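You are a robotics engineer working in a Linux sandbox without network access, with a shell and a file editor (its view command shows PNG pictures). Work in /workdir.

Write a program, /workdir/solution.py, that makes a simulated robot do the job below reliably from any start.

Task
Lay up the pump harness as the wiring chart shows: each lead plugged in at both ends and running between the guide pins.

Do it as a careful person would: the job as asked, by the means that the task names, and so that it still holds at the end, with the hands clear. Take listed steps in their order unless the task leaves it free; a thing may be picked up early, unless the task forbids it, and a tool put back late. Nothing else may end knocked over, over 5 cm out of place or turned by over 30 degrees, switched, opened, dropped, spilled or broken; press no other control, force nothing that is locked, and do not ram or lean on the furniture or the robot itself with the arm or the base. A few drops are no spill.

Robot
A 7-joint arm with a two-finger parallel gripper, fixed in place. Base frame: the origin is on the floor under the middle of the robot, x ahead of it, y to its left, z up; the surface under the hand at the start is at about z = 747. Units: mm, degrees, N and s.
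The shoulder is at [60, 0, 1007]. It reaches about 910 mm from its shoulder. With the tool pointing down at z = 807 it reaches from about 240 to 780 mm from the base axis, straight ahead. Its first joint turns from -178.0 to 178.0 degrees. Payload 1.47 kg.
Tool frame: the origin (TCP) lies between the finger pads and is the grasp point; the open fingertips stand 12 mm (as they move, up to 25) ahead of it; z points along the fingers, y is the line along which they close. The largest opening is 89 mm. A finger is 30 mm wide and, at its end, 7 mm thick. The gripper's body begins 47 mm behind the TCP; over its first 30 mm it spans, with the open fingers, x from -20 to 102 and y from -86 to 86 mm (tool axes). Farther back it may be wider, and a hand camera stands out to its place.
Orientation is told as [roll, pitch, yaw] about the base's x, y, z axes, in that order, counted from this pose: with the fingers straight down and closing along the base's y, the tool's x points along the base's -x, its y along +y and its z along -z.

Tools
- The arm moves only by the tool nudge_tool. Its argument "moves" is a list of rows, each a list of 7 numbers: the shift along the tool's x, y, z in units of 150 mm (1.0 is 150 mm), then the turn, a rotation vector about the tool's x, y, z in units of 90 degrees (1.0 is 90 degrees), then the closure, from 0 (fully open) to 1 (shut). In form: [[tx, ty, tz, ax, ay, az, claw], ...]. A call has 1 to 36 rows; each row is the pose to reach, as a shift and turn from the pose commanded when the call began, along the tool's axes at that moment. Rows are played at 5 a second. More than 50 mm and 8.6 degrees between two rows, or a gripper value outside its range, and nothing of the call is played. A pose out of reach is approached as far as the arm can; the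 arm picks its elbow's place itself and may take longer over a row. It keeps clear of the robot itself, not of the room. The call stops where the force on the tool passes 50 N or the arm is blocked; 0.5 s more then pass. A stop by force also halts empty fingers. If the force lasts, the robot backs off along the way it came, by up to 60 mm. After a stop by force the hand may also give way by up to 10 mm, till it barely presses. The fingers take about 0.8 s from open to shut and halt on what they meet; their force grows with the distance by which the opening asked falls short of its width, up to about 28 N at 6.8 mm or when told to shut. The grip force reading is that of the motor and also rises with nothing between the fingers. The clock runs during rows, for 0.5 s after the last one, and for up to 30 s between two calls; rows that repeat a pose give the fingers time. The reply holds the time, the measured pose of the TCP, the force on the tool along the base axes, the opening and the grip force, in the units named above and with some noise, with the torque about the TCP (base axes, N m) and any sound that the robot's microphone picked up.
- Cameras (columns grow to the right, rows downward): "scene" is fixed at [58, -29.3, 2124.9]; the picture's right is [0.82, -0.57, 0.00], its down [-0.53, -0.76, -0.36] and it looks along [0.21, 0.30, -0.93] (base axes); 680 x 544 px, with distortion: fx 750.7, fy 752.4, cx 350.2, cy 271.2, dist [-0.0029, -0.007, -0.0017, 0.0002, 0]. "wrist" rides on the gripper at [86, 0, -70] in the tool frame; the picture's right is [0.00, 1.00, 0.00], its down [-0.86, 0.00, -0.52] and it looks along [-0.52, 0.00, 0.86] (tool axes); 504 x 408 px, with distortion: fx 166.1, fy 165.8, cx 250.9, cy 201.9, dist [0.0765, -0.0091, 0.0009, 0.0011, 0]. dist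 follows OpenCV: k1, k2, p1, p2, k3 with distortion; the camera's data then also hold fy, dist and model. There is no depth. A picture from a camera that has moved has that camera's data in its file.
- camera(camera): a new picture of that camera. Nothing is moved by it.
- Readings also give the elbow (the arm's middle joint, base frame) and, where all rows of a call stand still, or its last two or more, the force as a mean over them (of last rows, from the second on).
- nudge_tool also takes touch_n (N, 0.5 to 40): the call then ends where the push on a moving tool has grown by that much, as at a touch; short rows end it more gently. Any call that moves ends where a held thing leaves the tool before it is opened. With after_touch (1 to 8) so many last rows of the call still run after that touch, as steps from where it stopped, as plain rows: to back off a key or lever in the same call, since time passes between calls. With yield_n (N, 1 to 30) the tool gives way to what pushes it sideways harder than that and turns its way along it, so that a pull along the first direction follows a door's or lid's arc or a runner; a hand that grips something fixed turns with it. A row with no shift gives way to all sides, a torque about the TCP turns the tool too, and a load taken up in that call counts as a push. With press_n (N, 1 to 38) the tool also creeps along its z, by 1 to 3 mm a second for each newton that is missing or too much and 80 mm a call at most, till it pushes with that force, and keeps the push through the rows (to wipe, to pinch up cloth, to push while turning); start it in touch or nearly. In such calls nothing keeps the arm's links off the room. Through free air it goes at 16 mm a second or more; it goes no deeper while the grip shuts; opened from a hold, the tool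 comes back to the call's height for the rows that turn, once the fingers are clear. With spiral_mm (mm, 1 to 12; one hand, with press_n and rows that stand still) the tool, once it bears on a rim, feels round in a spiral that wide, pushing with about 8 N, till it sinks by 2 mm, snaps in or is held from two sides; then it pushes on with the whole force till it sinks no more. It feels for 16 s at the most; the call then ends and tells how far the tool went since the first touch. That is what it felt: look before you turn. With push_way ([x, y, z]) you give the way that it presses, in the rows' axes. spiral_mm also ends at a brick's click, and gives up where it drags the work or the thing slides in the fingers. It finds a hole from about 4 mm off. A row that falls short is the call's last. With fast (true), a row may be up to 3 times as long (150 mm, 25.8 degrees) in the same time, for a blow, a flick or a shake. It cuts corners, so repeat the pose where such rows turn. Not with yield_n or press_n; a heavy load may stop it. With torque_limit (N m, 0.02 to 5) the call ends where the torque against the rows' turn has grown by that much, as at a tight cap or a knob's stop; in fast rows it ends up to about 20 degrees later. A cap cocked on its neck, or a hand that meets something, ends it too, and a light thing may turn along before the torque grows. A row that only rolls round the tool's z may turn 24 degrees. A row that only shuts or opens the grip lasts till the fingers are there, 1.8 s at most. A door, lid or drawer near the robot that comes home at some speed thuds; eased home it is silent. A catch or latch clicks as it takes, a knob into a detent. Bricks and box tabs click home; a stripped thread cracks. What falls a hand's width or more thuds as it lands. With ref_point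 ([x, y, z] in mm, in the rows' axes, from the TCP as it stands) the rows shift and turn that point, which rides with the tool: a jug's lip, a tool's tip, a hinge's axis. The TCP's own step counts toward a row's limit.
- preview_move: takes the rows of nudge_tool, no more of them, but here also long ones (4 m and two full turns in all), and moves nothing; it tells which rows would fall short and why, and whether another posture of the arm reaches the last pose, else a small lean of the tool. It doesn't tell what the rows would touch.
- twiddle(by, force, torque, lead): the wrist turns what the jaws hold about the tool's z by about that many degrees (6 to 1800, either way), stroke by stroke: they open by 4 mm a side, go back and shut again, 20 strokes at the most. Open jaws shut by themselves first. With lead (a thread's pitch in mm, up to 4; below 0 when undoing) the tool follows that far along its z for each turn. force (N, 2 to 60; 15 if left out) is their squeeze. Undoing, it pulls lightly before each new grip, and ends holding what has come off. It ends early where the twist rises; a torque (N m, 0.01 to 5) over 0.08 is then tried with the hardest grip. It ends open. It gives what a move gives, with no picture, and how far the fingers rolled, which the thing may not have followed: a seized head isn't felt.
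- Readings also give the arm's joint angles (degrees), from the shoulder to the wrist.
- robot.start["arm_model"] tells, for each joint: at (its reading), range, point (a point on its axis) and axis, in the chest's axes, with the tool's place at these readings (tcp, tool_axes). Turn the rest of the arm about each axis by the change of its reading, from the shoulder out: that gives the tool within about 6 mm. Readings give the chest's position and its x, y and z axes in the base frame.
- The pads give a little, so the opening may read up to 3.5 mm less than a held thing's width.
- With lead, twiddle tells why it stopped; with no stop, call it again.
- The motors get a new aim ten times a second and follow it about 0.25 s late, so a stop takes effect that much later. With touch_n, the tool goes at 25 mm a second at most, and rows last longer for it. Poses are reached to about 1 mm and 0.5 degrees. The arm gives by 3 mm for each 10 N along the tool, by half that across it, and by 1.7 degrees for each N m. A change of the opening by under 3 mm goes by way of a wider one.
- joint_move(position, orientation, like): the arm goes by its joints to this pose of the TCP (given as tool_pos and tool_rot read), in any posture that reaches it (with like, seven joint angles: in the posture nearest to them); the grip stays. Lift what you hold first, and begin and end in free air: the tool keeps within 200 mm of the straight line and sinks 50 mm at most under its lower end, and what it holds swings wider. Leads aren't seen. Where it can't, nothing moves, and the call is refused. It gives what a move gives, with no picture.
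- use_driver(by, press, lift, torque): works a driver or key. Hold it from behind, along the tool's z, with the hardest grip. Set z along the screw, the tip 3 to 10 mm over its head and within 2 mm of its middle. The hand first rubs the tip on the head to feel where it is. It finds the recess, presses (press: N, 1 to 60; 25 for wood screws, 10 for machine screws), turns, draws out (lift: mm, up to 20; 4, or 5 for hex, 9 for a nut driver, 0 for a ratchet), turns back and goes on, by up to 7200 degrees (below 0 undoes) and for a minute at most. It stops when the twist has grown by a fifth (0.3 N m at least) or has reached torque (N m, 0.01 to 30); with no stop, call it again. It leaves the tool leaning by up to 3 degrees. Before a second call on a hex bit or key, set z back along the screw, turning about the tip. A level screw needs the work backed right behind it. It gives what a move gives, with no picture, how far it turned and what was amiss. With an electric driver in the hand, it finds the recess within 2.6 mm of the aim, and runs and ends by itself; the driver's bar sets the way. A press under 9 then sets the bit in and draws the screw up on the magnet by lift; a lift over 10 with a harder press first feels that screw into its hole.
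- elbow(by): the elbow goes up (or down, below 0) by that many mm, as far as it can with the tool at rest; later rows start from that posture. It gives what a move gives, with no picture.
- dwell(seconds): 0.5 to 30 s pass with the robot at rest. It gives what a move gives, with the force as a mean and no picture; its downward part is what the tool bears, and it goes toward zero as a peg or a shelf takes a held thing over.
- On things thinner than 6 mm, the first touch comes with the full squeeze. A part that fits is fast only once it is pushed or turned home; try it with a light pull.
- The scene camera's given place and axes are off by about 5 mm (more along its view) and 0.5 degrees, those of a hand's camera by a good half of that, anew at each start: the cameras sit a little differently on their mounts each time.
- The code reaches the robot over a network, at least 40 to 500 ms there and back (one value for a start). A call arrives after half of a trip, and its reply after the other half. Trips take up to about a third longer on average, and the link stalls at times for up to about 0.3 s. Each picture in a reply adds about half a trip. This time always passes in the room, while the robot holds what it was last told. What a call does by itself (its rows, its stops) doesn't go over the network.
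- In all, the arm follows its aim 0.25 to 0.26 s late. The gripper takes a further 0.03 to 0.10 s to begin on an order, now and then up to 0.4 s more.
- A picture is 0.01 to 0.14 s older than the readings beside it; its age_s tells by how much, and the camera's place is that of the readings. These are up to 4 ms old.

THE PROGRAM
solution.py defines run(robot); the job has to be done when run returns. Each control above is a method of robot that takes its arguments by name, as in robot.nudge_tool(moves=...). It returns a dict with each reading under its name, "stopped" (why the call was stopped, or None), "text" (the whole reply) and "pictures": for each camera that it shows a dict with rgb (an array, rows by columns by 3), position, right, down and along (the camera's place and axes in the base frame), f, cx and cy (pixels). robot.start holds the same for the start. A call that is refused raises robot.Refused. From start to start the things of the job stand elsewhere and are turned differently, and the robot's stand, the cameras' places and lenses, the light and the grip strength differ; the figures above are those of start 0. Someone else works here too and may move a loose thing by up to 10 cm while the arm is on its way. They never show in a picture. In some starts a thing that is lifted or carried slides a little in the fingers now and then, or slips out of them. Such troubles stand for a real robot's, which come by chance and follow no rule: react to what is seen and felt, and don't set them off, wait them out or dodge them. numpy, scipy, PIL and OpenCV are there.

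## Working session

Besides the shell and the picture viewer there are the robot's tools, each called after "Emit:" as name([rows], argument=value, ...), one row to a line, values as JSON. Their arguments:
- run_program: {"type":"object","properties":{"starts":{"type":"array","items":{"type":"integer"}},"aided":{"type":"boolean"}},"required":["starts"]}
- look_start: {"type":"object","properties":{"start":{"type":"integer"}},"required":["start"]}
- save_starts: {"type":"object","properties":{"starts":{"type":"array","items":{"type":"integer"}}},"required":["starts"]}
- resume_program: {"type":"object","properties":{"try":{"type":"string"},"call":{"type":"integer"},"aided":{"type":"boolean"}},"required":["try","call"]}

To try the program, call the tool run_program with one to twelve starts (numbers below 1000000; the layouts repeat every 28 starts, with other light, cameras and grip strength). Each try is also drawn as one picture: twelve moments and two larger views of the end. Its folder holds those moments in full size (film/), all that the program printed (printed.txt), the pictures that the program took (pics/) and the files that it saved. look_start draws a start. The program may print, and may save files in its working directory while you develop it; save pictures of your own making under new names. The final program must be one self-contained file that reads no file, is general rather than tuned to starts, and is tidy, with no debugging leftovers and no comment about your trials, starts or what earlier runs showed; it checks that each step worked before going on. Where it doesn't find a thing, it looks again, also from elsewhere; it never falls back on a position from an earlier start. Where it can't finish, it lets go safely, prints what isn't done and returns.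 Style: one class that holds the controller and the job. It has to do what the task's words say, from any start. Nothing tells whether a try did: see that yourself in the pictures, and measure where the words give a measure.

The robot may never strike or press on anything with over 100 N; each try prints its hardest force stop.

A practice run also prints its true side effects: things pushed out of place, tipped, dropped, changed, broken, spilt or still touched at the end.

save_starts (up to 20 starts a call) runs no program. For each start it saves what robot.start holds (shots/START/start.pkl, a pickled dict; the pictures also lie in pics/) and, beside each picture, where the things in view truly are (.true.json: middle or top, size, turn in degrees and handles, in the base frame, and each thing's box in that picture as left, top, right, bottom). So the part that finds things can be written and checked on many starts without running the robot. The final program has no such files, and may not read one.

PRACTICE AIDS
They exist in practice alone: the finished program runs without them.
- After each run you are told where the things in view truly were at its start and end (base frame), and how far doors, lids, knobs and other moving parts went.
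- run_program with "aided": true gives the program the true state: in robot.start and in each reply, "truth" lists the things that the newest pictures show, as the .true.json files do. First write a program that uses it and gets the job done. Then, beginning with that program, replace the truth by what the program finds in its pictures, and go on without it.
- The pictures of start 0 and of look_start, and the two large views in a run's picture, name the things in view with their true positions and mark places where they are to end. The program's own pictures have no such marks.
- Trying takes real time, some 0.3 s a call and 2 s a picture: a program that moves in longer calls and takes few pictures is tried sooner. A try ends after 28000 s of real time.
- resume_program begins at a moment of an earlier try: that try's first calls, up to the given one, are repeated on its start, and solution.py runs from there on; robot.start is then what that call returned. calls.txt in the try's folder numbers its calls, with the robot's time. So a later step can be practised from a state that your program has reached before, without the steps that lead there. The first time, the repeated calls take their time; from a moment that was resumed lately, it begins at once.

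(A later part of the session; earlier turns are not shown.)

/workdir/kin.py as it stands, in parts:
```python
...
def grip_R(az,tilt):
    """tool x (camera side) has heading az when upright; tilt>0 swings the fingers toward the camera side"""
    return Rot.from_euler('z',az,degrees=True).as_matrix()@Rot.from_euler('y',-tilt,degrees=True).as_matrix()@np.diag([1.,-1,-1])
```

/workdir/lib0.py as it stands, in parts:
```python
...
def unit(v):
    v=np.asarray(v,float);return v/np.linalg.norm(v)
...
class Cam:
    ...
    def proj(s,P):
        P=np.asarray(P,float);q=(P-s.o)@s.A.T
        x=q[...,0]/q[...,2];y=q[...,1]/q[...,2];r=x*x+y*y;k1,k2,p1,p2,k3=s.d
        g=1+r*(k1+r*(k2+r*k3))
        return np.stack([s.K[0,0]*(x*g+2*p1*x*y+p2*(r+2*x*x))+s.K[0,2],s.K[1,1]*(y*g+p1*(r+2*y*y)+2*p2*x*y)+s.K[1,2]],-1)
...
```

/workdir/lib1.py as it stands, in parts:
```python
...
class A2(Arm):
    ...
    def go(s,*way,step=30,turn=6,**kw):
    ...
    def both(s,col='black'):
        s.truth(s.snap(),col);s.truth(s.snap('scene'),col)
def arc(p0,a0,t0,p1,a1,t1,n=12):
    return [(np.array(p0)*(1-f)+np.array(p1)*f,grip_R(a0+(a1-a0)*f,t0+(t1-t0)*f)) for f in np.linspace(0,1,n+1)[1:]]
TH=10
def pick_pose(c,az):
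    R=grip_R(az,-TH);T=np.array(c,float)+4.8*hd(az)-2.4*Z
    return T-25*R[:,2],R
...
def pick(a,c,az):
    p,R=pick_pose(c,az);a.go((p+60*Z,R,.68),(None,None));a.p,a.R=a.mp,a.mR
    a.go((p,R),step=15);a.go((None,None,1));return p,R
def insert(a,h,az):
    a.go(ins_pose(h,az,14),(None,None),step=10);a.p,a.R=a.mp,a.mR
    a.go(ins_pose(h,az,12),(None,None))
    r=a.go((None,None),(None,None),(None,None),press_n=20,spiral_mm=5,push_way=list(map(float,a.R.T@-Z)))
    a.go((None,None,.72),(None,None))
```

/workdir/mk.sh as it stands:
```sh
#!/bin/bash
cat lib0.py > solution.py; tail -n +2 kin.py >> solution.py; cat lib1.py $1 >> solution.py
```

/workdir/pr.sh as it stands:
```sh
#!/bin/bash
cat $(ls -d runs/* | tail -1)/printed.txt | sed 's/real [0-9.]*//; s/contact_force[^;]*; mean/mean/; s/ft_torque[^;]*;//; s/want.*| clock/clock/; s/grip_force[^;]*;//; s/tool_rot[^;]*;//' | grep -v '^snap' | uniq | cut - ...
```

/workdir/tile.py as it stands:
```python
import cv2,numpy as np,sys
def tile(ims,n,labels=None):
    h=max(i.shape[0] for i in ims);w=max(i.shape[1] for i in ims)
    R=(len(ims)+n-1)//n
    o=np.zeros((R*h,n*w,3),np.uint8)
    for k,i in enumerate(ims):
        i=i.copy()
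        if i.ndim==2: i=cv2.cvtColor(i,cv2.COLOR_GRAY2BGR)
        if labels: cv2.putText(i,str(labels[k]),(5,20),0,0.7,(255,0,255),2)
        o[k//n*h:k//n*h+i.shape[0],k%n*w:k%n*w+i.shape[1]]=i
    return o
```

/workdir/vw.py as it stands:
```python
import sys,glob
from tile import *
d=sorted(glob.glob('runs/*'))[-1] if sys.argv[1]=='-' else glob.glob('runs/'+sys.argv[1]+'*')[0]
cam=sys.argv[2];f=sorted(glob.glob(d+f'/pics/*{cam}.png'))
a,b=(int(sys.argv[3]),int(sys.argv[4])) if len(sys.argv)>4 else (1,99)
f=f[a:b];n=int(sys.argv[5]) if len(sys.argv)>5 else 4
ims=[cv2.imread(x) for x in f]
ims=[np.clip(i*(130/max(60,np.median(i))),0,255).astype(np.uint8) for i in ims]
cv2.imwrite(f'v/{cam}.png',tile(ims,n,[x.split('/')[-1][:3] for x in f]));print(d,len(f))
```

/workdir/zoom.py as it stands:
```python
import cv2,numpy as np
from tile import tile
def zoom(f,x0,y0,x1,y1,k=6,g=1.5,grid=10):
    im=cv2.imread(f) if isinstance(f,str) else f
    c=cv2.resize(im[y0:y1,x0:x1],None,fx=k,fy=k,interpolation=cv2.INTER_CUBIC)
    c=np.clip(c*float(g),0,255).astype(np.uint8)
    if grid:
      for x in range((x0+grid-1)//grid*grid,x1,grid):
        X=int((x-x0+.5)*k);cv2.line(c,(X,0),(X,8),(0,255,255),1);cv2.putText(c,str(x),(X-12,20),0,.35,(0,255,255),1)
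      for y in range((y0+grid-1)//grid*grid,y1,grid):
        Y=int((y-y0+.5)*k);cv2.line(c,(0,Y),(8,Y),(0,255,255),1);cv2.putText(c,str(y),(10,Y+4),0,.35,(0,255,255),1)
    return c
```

View /workdir/v/wrist.png

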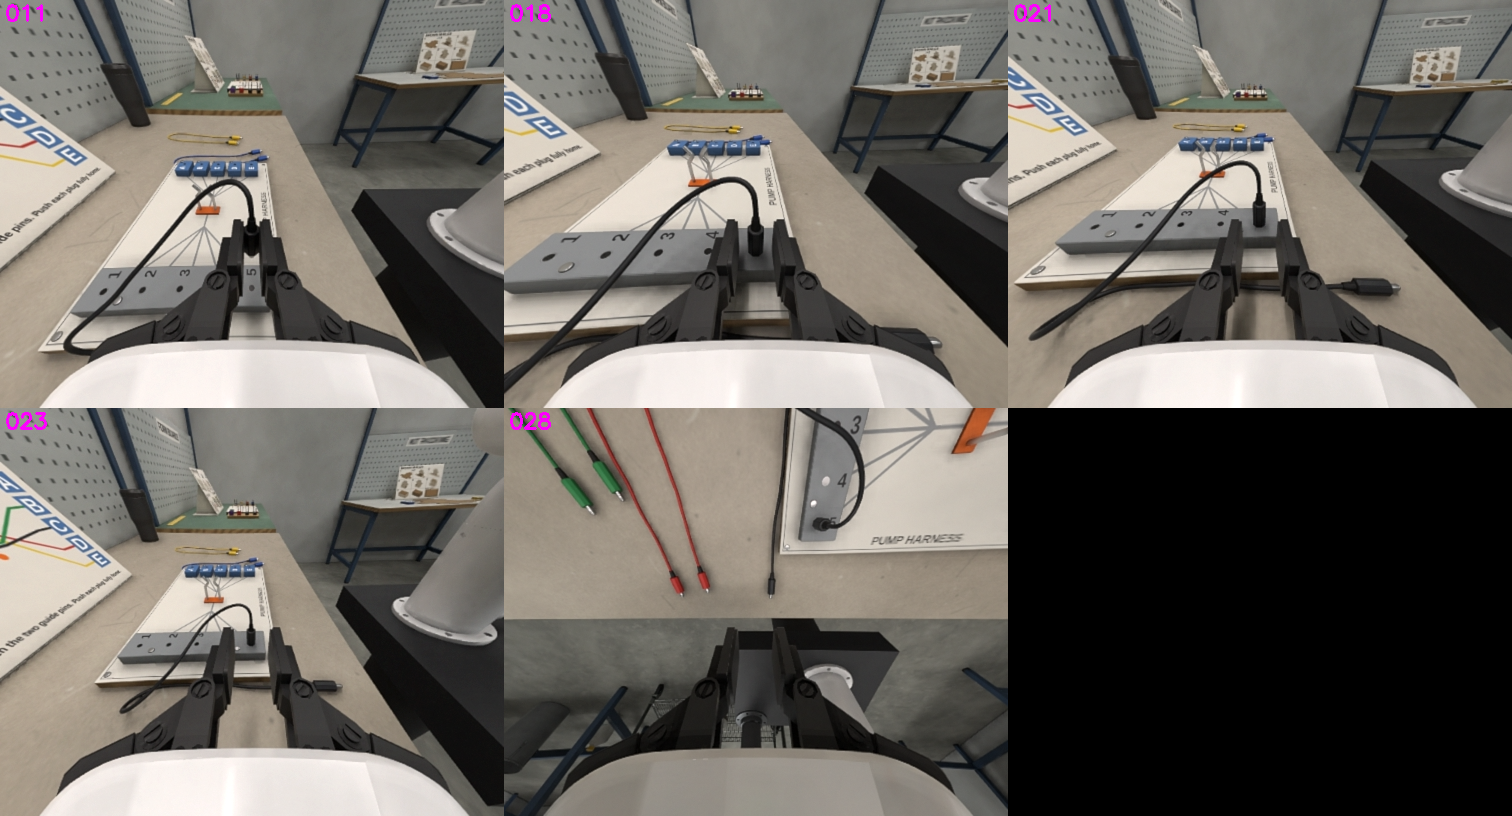

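View /workdir/v/scene.png

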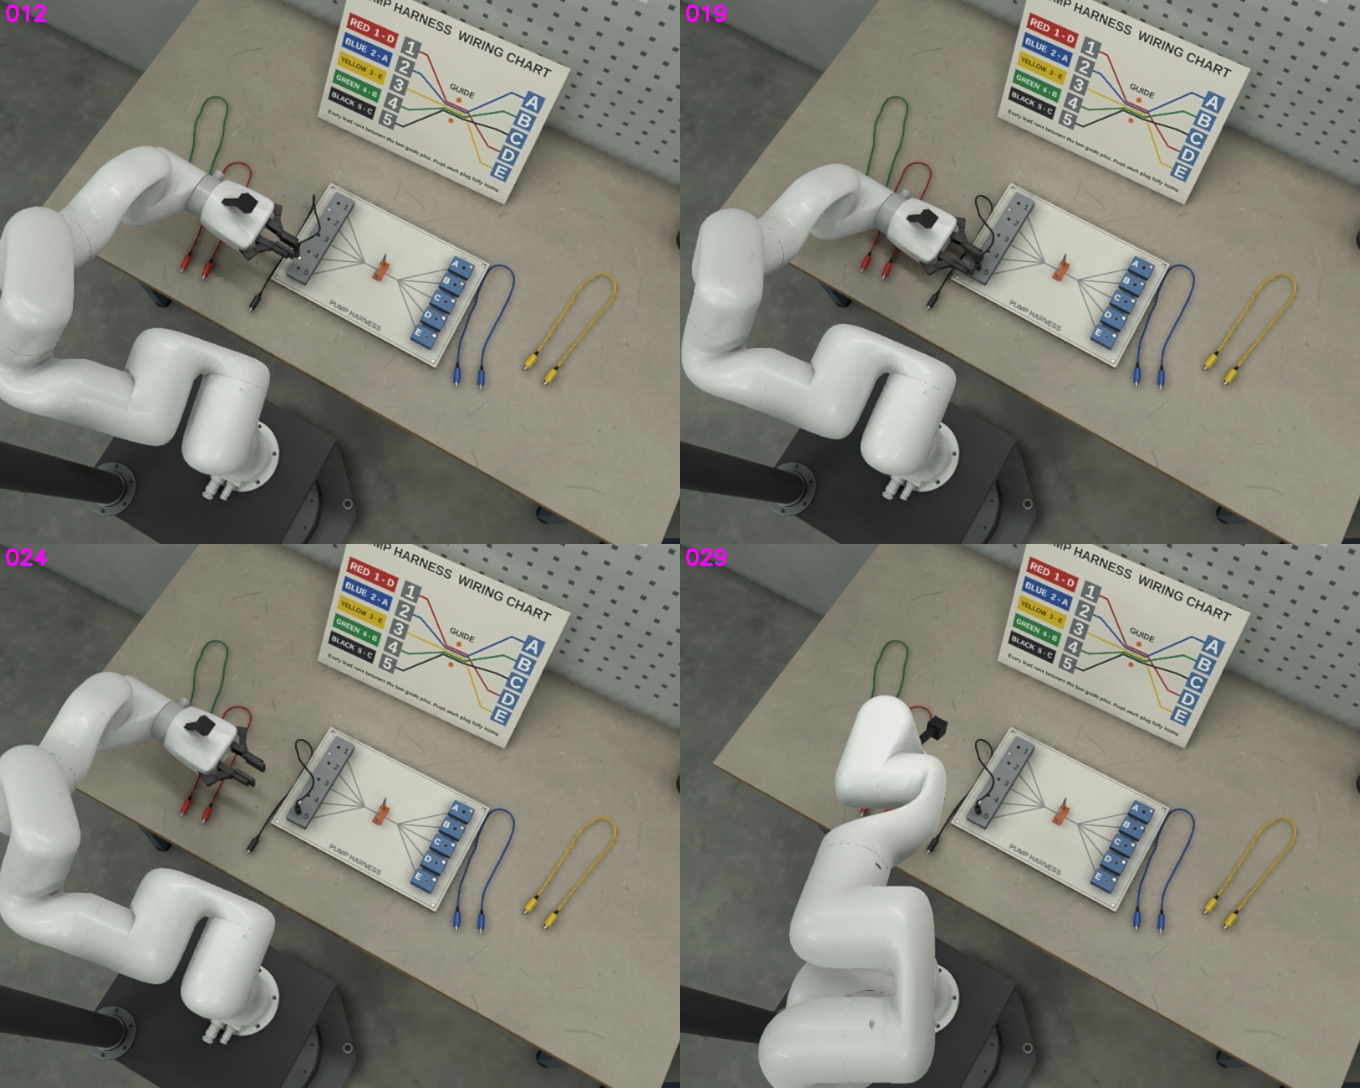

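```bash
cd /workdir; cat >> lib1.py <<'E'
def hold_pose(c,az,tilt):
    """tool pose that puts the held plug's middle at c"""
    R=grip_R(az,tilt);p0,R0_=pick_pose([0,0,0],0);off=R0_.T@(-p0)
    return np.array(c,float)-R@off,R
def harc(c0,a0,t0,c1,a1,t1,n=12):
    return [hold_pose(np.array(c0)*(1-f)+np.array(c1)*f,a0+(a1-a0)*f,t0+(t1-t0)*f) for f in np.linspace(0,1,n+1)[1:]]
def where(a):
    p0,R0_=pick_pose([0,0,0],0);return a.mp+a.mR@R0_.T@(-p0)
E
cat > e5.py <<'E'
def run(robot):
    a=A2(robot)
    p,R=pick(a,[308,133,746],0)
    G=np.array([475,-50,0.]);S=np.array([399,85,0.]);d=unit(G-S);az=np.degrees(np.arctan2(-d[1],-d[0]))
    c0=np.array([308,133,900.]);a.go(hold_pose(c0,0,-TH),step=20);a.both()
    c1=G+60*d+950*Z
    a.go(*harc(c0,0,-TH,c1,az,10,20));a.both()
    c2=G+220*d+900*Z;a.go(hold_pose(c2,az,10));a.both()
    a.go(hold_pose(c2+130*d,az,10),step=5,touch_n=1.5);c3=where(a);print('taut',c3,(c3-G)@d);a.both()
    c4=c3.copy();c4[2]=830;a.go(hold_pose(c4,az,10),step=10);a.both()
    c5=c4-20*d;c5[2]=800;a.go(hold_pose(c5,az,10),step=10);a.both()
    c6=c4-60*d;c6[2]=810;a.go(hold_pose(c6,az,10),step=10);a.both()
    h=np.array([475,-185,772.])
    a.go(*harc(c6,az,10,h+60*Z,90,80,20));a.both()
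    insert(a,h,90);a.both()
    a.go((a.p-35*a.R[:,2],None));a.go((a.p-40*a.R[:,2]+60*Z,None))
    a.go(*arc(a.p,90,80,[430,-50,900],0,25,20));a.both()
E
./mk.sh e5.py
```

```text
(no output)
```

Emit:
resume_program(try="008_start32", call=24, aided=true)

```text
start 32: the program ran to its end; ended at 100 s after 39 calls; force stops 0; side effects: none; picture: runs/009_start32/film.png
truly, at the start (base frame, mm): red harness lead middle [444.0, 287.0, 743.0]; red harness plug middle [311.0, 285.0, 746.0], turned -80.0 degrees; red harness plug middle [318.0, 241.0, 746.0], turned -80.0 degrees; blue harness lead middle [506.0, -259.0, 743.0]; blue harness plug middle [369.0, -265.0, 746.0], turned -67.0 degrees; blue harness plug middle [387.0, -305.0, 746.0], turned -67.0 degrees; yellow harness lead middle [585.0, -416.0, 743.0]; yellow harness plug middle [459.0, -371.0, 746.0], turned -100.0 degrees; yellow harness plug middle [452.0, -415.0, 746.0], turned -100.0 degrees; green harness lead middle [555.0, 395.0, 743.0]; green harness plug middle [424.0, 369.0, 746.0], turned -69.0 degrees; green harness plug middle [439.0, 328.0, 746.0], turned -69.0 degrees; black harness lead middle [436.0, 175.0, 743.0]; black harness plug middle [302.0, 182.0, 746.0], turned -83.0 degrees; black harness plug middle [307.0, 138.0, 746.0], turned -83.0 degrees
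truly, at the end (base frame, mm): red harness lead middle [444.0, 287.0, 743.0]; red harness plug middle [311.0, 285.0, 746.0], turned -80.0 degrees; red harness plug middle [318.0, 241.0, 746.0], turned -80.0 degrees; blue harness lead middle [506.0, -259.0, 743.0]; blue harness plug middle [369.0, -265.0, 746.0], turned -67.0 degrees; blue harness plug middle [387.0, -305.0, 746.0], turned -67.0 degrees; yellow harness lead middle [585.0, -416.0, 743.0]; yellow harness plug middle [459.0, -371.0, 746.0], turned -100.0 degrees; yellow harness plug middle [452.0, -415.0, 746.0], turned -100.0 degrees; green harness lead middle [555.0, 395.0, 743.0]; green harness plug middle [424.0, 369.0, 746.0], turned -69.0 degrees; green harness plug middle [439.0, 328.0, 746.0], turned -69.0 degrees; black harness lead middle [480.0, -64.0, 806.0]; black harness plug middle [399.0, 84.0, 786.0], turned 178.0 degrees; black harness plug middle [475.0, -185.0, 785.0], turned 44.0 degrees; wiring chart middle [811.0, 17.0, 873.0], turned -89.0 degrees
0], 'yaw': 178.0, 'tilt': 4, 'foot_top_z': [763.0, 809.0]}
   T {'name': 'black harness plug', 'centre': [475.0, -185.0, 785.0], 'yaw': 44.0, 'tilt': 2, 'foot_top_z': [762.0, 808.0]}
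snap 18 scene real 1.2 None
   T {'name': 'black harness lead', 'centre': [480.0, -64.0, 806.0], 'corners': [[400.0, 83.0, 806.0], [475.0, -186.0, 806.0], [535.0, -136.0, 827.0], [400.0, 83.0, 806.0]], 'top_z': 846.0}
   T {'name': 'black harness plug', 'centre': [399.0, 84.0, 786.0], 'yaw': 178.0, 'tilt': 4, 'foot_top_z': [763.0, 809.0]}
   T {'name': 'black harness plug', 'centre': [475.0, -185.0, 785.0], 'yaw': 44.0, 'tilt': 2, 'foot_top_z': [762.0, 808.0]}
GO 2 {} real 0.6 want [ 475.8 -242.5  797.2] [  1.7  83.  -87.3] | clock: 93.3 ; tool_pos: [475.9, -243.3, 796.9] ; tool_rot: [1.6, 82.9, -87.5] ; contact_force: [-0.8, -0.7, -0.6] ; ft_torque: [-0.02, 0.0, -0.01] ; opening: 24.8 ; grip_force: 0.0 ; joint angles: [-43.6, 74.4, -17.0, 54.4, 57.7, 129.1, -150.8]
GO 3 {} real 0.6 want [ 476.5 -282.2  862. ] [  1.7  83.  -87.3] | clock: 94.6 ; tool_pos: [476.5, -280.9, 861.3] ; tool_rot: [0.8, 82.7, -88.3] ; contact_force: [-0.2, -1.2, 0.4] ; ft_torque: [0.01, -0.02, -0.03] ; opening: 24.8 ; grip_force: 0.0 ; joint angles: [-49.6, 75.6, -14.0, 41.2, 59.9, 136.5, -140.2]
GO 21 {} real 2.1 want [430. -50. 900.] [  0.  25. 180.] | clock: 99.6 ; tool_pos: [431.4, -49.9, 900.1] ; tool_rot: [0.3, 24.8, 180.0] ; contact_force: [0.2, 0.5, 0.2] ; ft_torque: [0.0, -0.02, 0.01] ; opening: 24.8 ; grip_force: 0.1 ; joint angles: [-26.1, -28.1, 22.1, 162.7, 33.1, 21.6, -32.6]
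snap 19 wrist real 1.4 None
   T {'name': 'black harness lead', 'centre': [480.0, -64.0, 806.0], 'corners': [[400.0, 83.0, 806.0], [475.0, -186.0, 806.0], [535.0, -136.0, 827.0], [400.0, 83.0, 806.0]], 'top_z': 846.0}
   T {'name': 'black harness plug', 'centre': [399.0, 84.0, 786.0], 'yaw': 178.0, 'tilt': 4, 'foot_top_z': [763.0, 809.0]}
   T {'name': 'black harness plug', 'centre': [475.0, -185.0, 785.0], 'yaw': 44.0, 'tilt': 2, 'foot_top_z': [762.0, 808.0]}
snap 20 scene real 1.2 None
   T {'name': 'black harness lead', 'centre': [480.0, -64.0, 806.0], 'corners': [[400.0, 83.0, 806.0], [475.0, -186.0, 806.0], [535.0, -136.0, 827.0], [400.0, 83.0, 806.0]], 'top_z': 846.0}
   T {'name': 'black harness plug', 'centre': [399.0, 84.0, 786.0], 'yaw': 178.0, 'tilt': 4, 'foot_top_z': [763.0, 809.0]}
   T {'name': 'black harness plug', 'centre': [475.0, -185.0, 785.0], 'yaw': 44.0, 'tilt': 2, 'foot_top_z': [762.0, 808.0]}
```

```bash
cd /workdir; ./pr.sh | grep -v "  T ";  python3 vw.py - wrist 0 99 4; python3 vw.py - scene 0 99 4
```

```text
GO 5 {}  clock: 46.1 ; tool_pos: [316.8, 132.1, 828.4] ;  contact_force: [-0.1, -0.4, 0.0] ;  opening: 27.7 ;  joint angles: [20.6, -14.3, 4.1, 155.8, 7.3, 47.7, 19.3]
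GO 5 {}  clock: 47.9 ; tool_pos: [316.6, 134.1, 768.1] ;  contact_force: [-0.6, -0.8, -0.4] ;  opening: 27.7 ;  joint angles: [20.9, -2.6, 4.9, 157.7, 7.5, 34.1, 18.9]
GO 1 {}  clock: 49.2 ; tool_pos: [316.6, 134.2, 768.1] ;  mean force: [-0.21, -0.01, 0.11] ;  opening: 12.1 ;  joint angles: [20.9, -2.6, 4.9, 157.8, 7.6, 34.0, 18.9]
GO 8 {}  clock: 51.6 ; tool_pos: [315.7, 134.3, 921.7] ;  contact_force: [-1.0, 0.3, -0.3] ;  opening: 12.1 ;  joint angles: [20.1, -25.5, 4.4, 147.6, 6.1, 67.1, 20.8]
GO 36 {}  clock: 60.2 ; tool_pos: [484.5, -75.3, 969.7] ;  contact_force: [0.3, 0.4, 0.2] ;  opening: 12.1 ;  joint angles: [27.8, -5.4, -39.9, 120.6, 3.4, 67.6, -120.8]
GO 4 {}  clock: 61.8 ; tool_pos: [504.2, -98.9, 974.8] ;  contact_force: [0.0, 0.1, -0.5] ;  opening: 12.1 ;  joint angles: [25.7, 3.2, -42.6, 111.8, 9.3, 73.1, -139.5]
GO 6 {}  clock: 64.4 ; tool_pos: [583.7, -239.0, 924.4] ;  contact_force: [-0.3, 0.1, -0.6] ;  opening: 12.1 ;  joint angles: [2.9, 35.4, -41.1, 82.2, 27.2, 80.4, -160.8]
GO 26 {'touch_n': 1.5}  clock: 69.0 ; tool_pos: [618.7, -301.5, 925.2] ;  contact_force: [-0.9, 1.9, -0.5] ;  opening: 12.1 ;  joint angles: [-12.0, 49.7, -36.2, 56.2, 30.3, 90.5, -161.3] ; stopped in row 16: the force on the tool changed by as much as was asked; the commanded pose now lies on the row's line, as far along as the tool got
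taut [ 619.22557778 -302.43656858  901.19697437] 290.7264138357131
GO 8 {}  clock: 72.3 ; tool_pos: [618.3, -301.3, 855.2] ;  contact_force: [-0.9, 0.5, -1.1] ;  opening: 12.1 ;  joint angles: [-10.6, 51.6, -34.2, 64.6, 30.6, 80.8, -163.5]
GO 4 {}  clock: 74.6 ; tool_pos: [609.2, -282.4, 824.8] ;  contact_force: [-0.7, -0.2, -0.9] ;  opening: 12.1 ;  joint angles: [-7.2, 49.4, -33.8, 74.0, 30.8, 74.1, -164.3]
GO 5 {}  clock: 77.1 ; tool_pos: [589.0, -248.7, 835.1] ;  contact_force: [0.0, -0.9, -1.0] ;  opening: 12.1 ;  joint angles: [-0.2, 42.3, -36.7, 85.7, 30.3, 70.6, -164.0]
GO 20 {}  clock: 82.6 ; tool_pos: [474.6, -208.7, 842.8] ;  contact_force: [-0.4, -1.1, 0.1] ;  opening: 12.1 ;  joint angles: [-36.7, 59.1, -20.2, 74.2, 56.2, 124.3, -154.2]
GO 5 {}  clock: 85.0 ; tool_pos: [475.0, -207.4, 809.2] ;  contact_force: [0.0, 0.4, 0.2] ;  opening: 12.1 ;  joint angles: [-36.1, 63.5, -21.0, 72.3, 57.1, 123.1, -156.2]
GO 2 {}  clock: 86.2 ; tool_pos: [475.2, -207.6, 805.9] ;  contact_force: [-0.1, -0.1, -0.7] ;  opening: 12.1 ;  joint angles: [-36.2, 63.9, -20.8, 72.1, 57.1, 122.9, -156.3]
GO 3 {'press_n': 20, 'spiral_mm': 5, 'push_way': [-0.9848077530122079, 0.0, 0.17364817766693041]}  clock: 90.0 ; tool_pos: [475.2, -207.8, 792.9] ;  mean force: [-0.31, 0.25, 8.53] ;  opening: 12.1 ;  joint angles: [-38.4, 68.4, -18.5, 67.3, 57.3, 124.9, -155.7] ; the tool went since the first touch: [0.4, -1.2, -7.6] ; heard: snap ; stopped in row 3: it sank and bears again, or is held from two s
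GO 2 {}  clock: 91.4 ; tool_pos: [475.2, -207.8, 792.9] ;  mean force: [0.18, -0.04, 0.23] ;  opening: 24.8 ;  joint angles: [-38.4, 68.4, -18.6, 67.3, 57.3, 124.9, -155.7]
GO 2 {}  clock: 93.3 ; tool_pos: [475.9, -243.3, 796.9] ;  contact_force: [-0.8, -0.7, -0.6] ;  opening: 24.8 ;  joint angles: [-43.6, 74.4, -17.0, 54.4, 57.7, 129.1, -150.8]
GO 3 {}  clock: 94.6 ; tool_pos: [476.5, -280.9, 861.3] ;  contact_force: [-0.2, -1.2, 0.4] ;  opening: 24.8 ;  joint angles: [-49.6, 75.6, -14.0, 41.2, 59.9, 136.5, -140.2]
GO 21 {}  clock: 99.6 ; tool_pos: [431.4, -49.9, 900.1] ;  contact_force: [0.2, 0.5, 0.2] ;  opening: 24.8 ;  joint angles: [-26.1, -28.1, 22.1, 162.7, 33.1, 21.6, -32.6]
runs/009_start32 10
runs/009_start32 11
```

View /workdir/v/wrist.png

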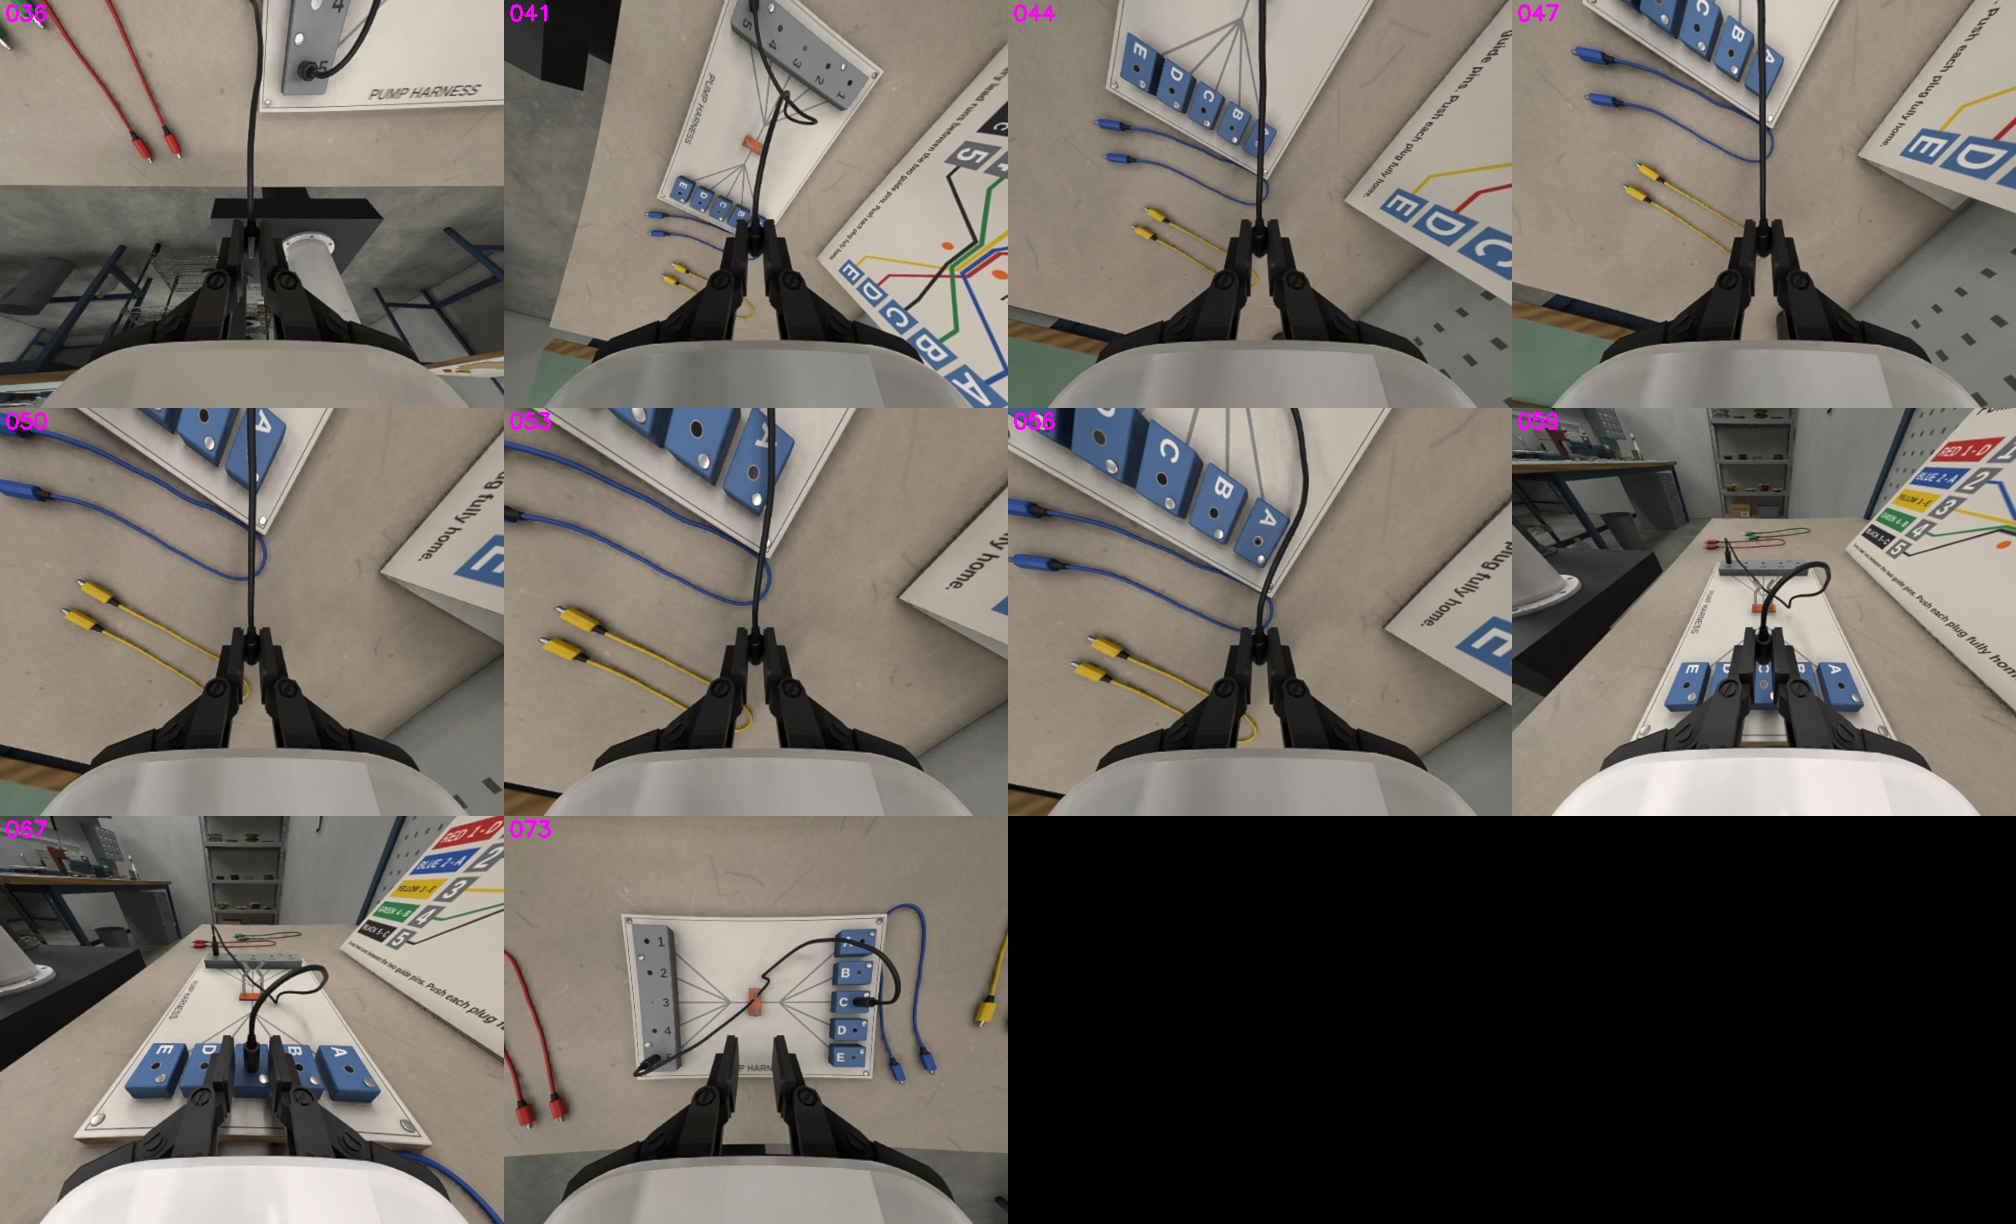

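```bash
cd /workdir; python3 -c "
from zoom import *
import glob
d='runs/009_start32/pics/'
f=sorted(glob.glob(d+'*scene.png'))[2:]
ims=[zoom(x,270,170,520,390,k=2,g=1.1,grid=0) for x in f]+[zoom(d+'059_wrist.png',190,120,315,230,k=4,g=1.1,grid=0),zoom(d+'067_wrist.png',190,100,315,210,k=4,g=1.1,grid=0),zoom(d+'073_wrist.png',190,120,315,230,k=4,g=1.1,grid=0)]
cv2.imwrite('v/a.png',tile(ims,4,[x[-13:-10] for x in f]+['','','']))"; ./pr.sh | grep "399.0, 8" | grep plug | uniq
```

```text
   T {'name': 'black harness plug', 'centre': [399.0, 86.0, 785.0], 'yaw': 178.0, 'tilt': 1, 'foot_top_z': [762.0, 808.0]}
   T {'name': 'black harness plug', 'centre': [399.0, 84.0, 786.0], 'yaw': 178.0, 'tilt': 4, 'foot_top_z': [763.0, 809.0]}
```

View /workdir/v/a.png

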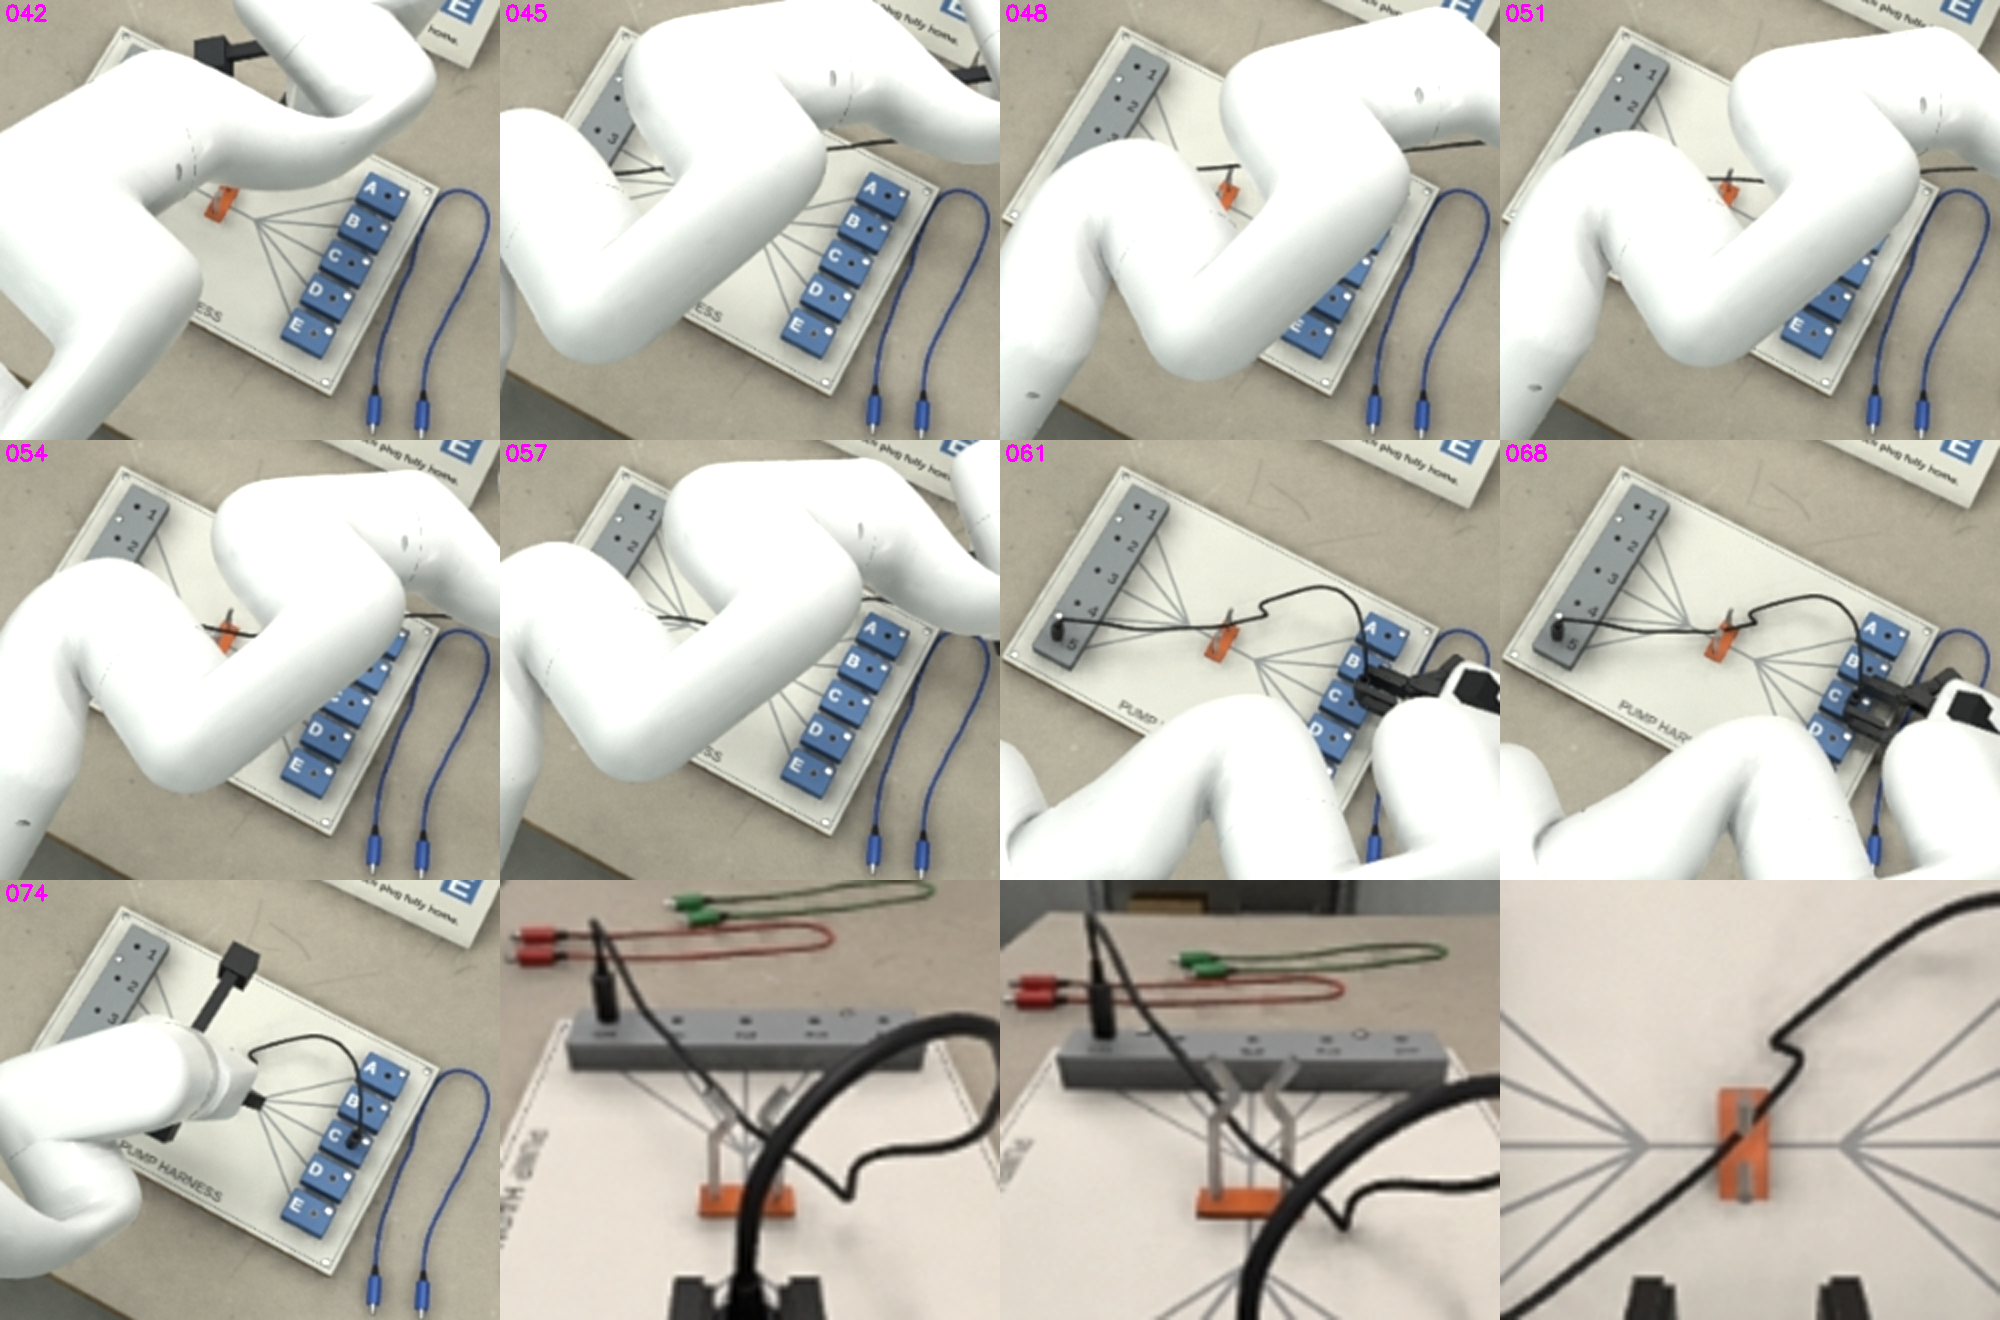

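Emit:
save_starts(starts=[1000,4321,99999,555555,777001,123456])

```text
shots/1000: start.pkl, pics/000_scene.true.json, pics/000_wrist.true.json
shots/4321: start.pkl, pics/000_scene.true.json, pics/000_wrist.true.json
shots/99999: start.pkl, pics/000_scene.true.json, pics/000_wrist.true.json
shots/555555: start.pkl, pics/000_scene.true.json, pics/000_wrist.true.json
shots/777001: start.pkl, pics/000_scene.true.json, pics/000_wrist.true.json
shots/123456: start.pkl, pics/000_scene.true.json, pics/000_wrist.true.json
```

```bash
cd /workdir; cat > cs.py <<'E'
from lib0 import *
from tile import tile
import json,glob,collections
np.set_printoptions(suppress=True,precision=2,linewidth=150)
D=collections.defaultdict(list)
for d in glob.glob('shots/*'):
    S=pickle.load(open(d+'/start.pkl','rb'))
    for cam in ('wrist','scene'):
        c=Cam(S['pictures'][cam]);T=json.load(open(d+f'/pics/000_{cam}.true.json'))['things']
        for t in T:
            if 'plug' in t['name'] and 'box' in t:
                u,v=c.proj(np.array(t['centre'])+[0,0,2]).round().astype(int)
                if not(20<u<c.rgb.shape[1]-20 and 20<v<(200 if cam=='wrist' else 520)): continue
                P=c.rgb[v-15:v+16,u-15:u+16].reshape(-1,3).astype(float);bg=np.median(P,0)
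                Q=c.rgb[v-4:v+5,u-4:u+5].reshape(-1,3).astype(float);L=np.log((Q+8)/(bg+8));k=np.argsort(-np.linalg.norm(L,axis=1))[:14]
                m=np.median(L[k],0);D[t['name'][:5]+cam].append([m[0]-m[1],m[2]-m[1],m.mean(),m.max()]);D['table'+cam].append([*np.log(bg[[0,2]]/bg[1]),bg.mean(),0])
for k in sorted(D): print(k,len(D[k]),*np.percentile(D[k],[5,50,95],axis=0).T)
ss=[1000,4321,99999,555555,777001,123456]
cv2.imwrite('v/a.png',tile([pickle.load(open(f'shots/{s}/start.pkl','rb'))['pictures']['scene']['rgb'][:,:,::-1] for s in ss],3,ss))
E
python3 cs.py
```

```text
blackscene 74 [-0.07 -0.02  0.04] [-0.02  0.06  0.1 ] [-1.59 -1.21 -0.53] [-1.54 -1.18 -0.52]
blackwrist 49 [-0.08 -0.04  0.01] [0.01 0.07 0.11] [-1.5  -1.18 -0.93] [-1.47 -1.13 -0.85]
blue scene 74 [-0.46 -0.33  0.  ] [0.01 0.54 0.63] [-1.   -0.59 -0.12] [-0.55 -0.15  0.03]
blue wrist 43 [-0.45 -0.32 -0.27] [0.46 0.52 0.58] [-0.82 -0.56 -0.36] [-0.35 -0.06  0.09]
greenscene 78 [-0.71 -0.57 -0.02] [-0.39 -0.31 -0.01] [-1.12 -0.72 -0.4 ] [-0.81 -0.41 -0.17]
greenwrist 28 [-0.74 -0.61 -0.54] [-0.41 -0.35 -0.28] [-1.09 -0.72 -0.43] [-0.78 -0.41 -0.11]
red hscene 80 [0.1  0.81 0.98] [-0.07 -0.01  0.02] [-1.18 -0.76 -0.33] [-0.76 -0.23  0.02]
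red hwrist 38 [0.7  0.89 1.01] [-0.06 -0.02  0.03] [-1.17 -0.73 -0.45] [-0.61 -0.12  0.08]
tablescene 384 [-0.01  0.06  0.14] [-0.18 -0.09 -0.01] [115.38 137.   161.57] [0. 0. 0.]
tablewrist 192 [-0.02  0.06  0.14] [-0.19 -0.1   0.  ] [ 98.83 134.83 173.72] [0. 0. 0.]
yelloscene 78 [0.02 0.1  0.13] [-1.23 -0.85 -0.07] [-0.98 -0.28 -0.09] [-0.85 -0.01  0.33]
yellowrist 34 [0.07 0.1  0.13] [-1.2  -0.98 -0.67] [-0.51 -0.22 -0.05] [-0.17  0.18  0.34]
```

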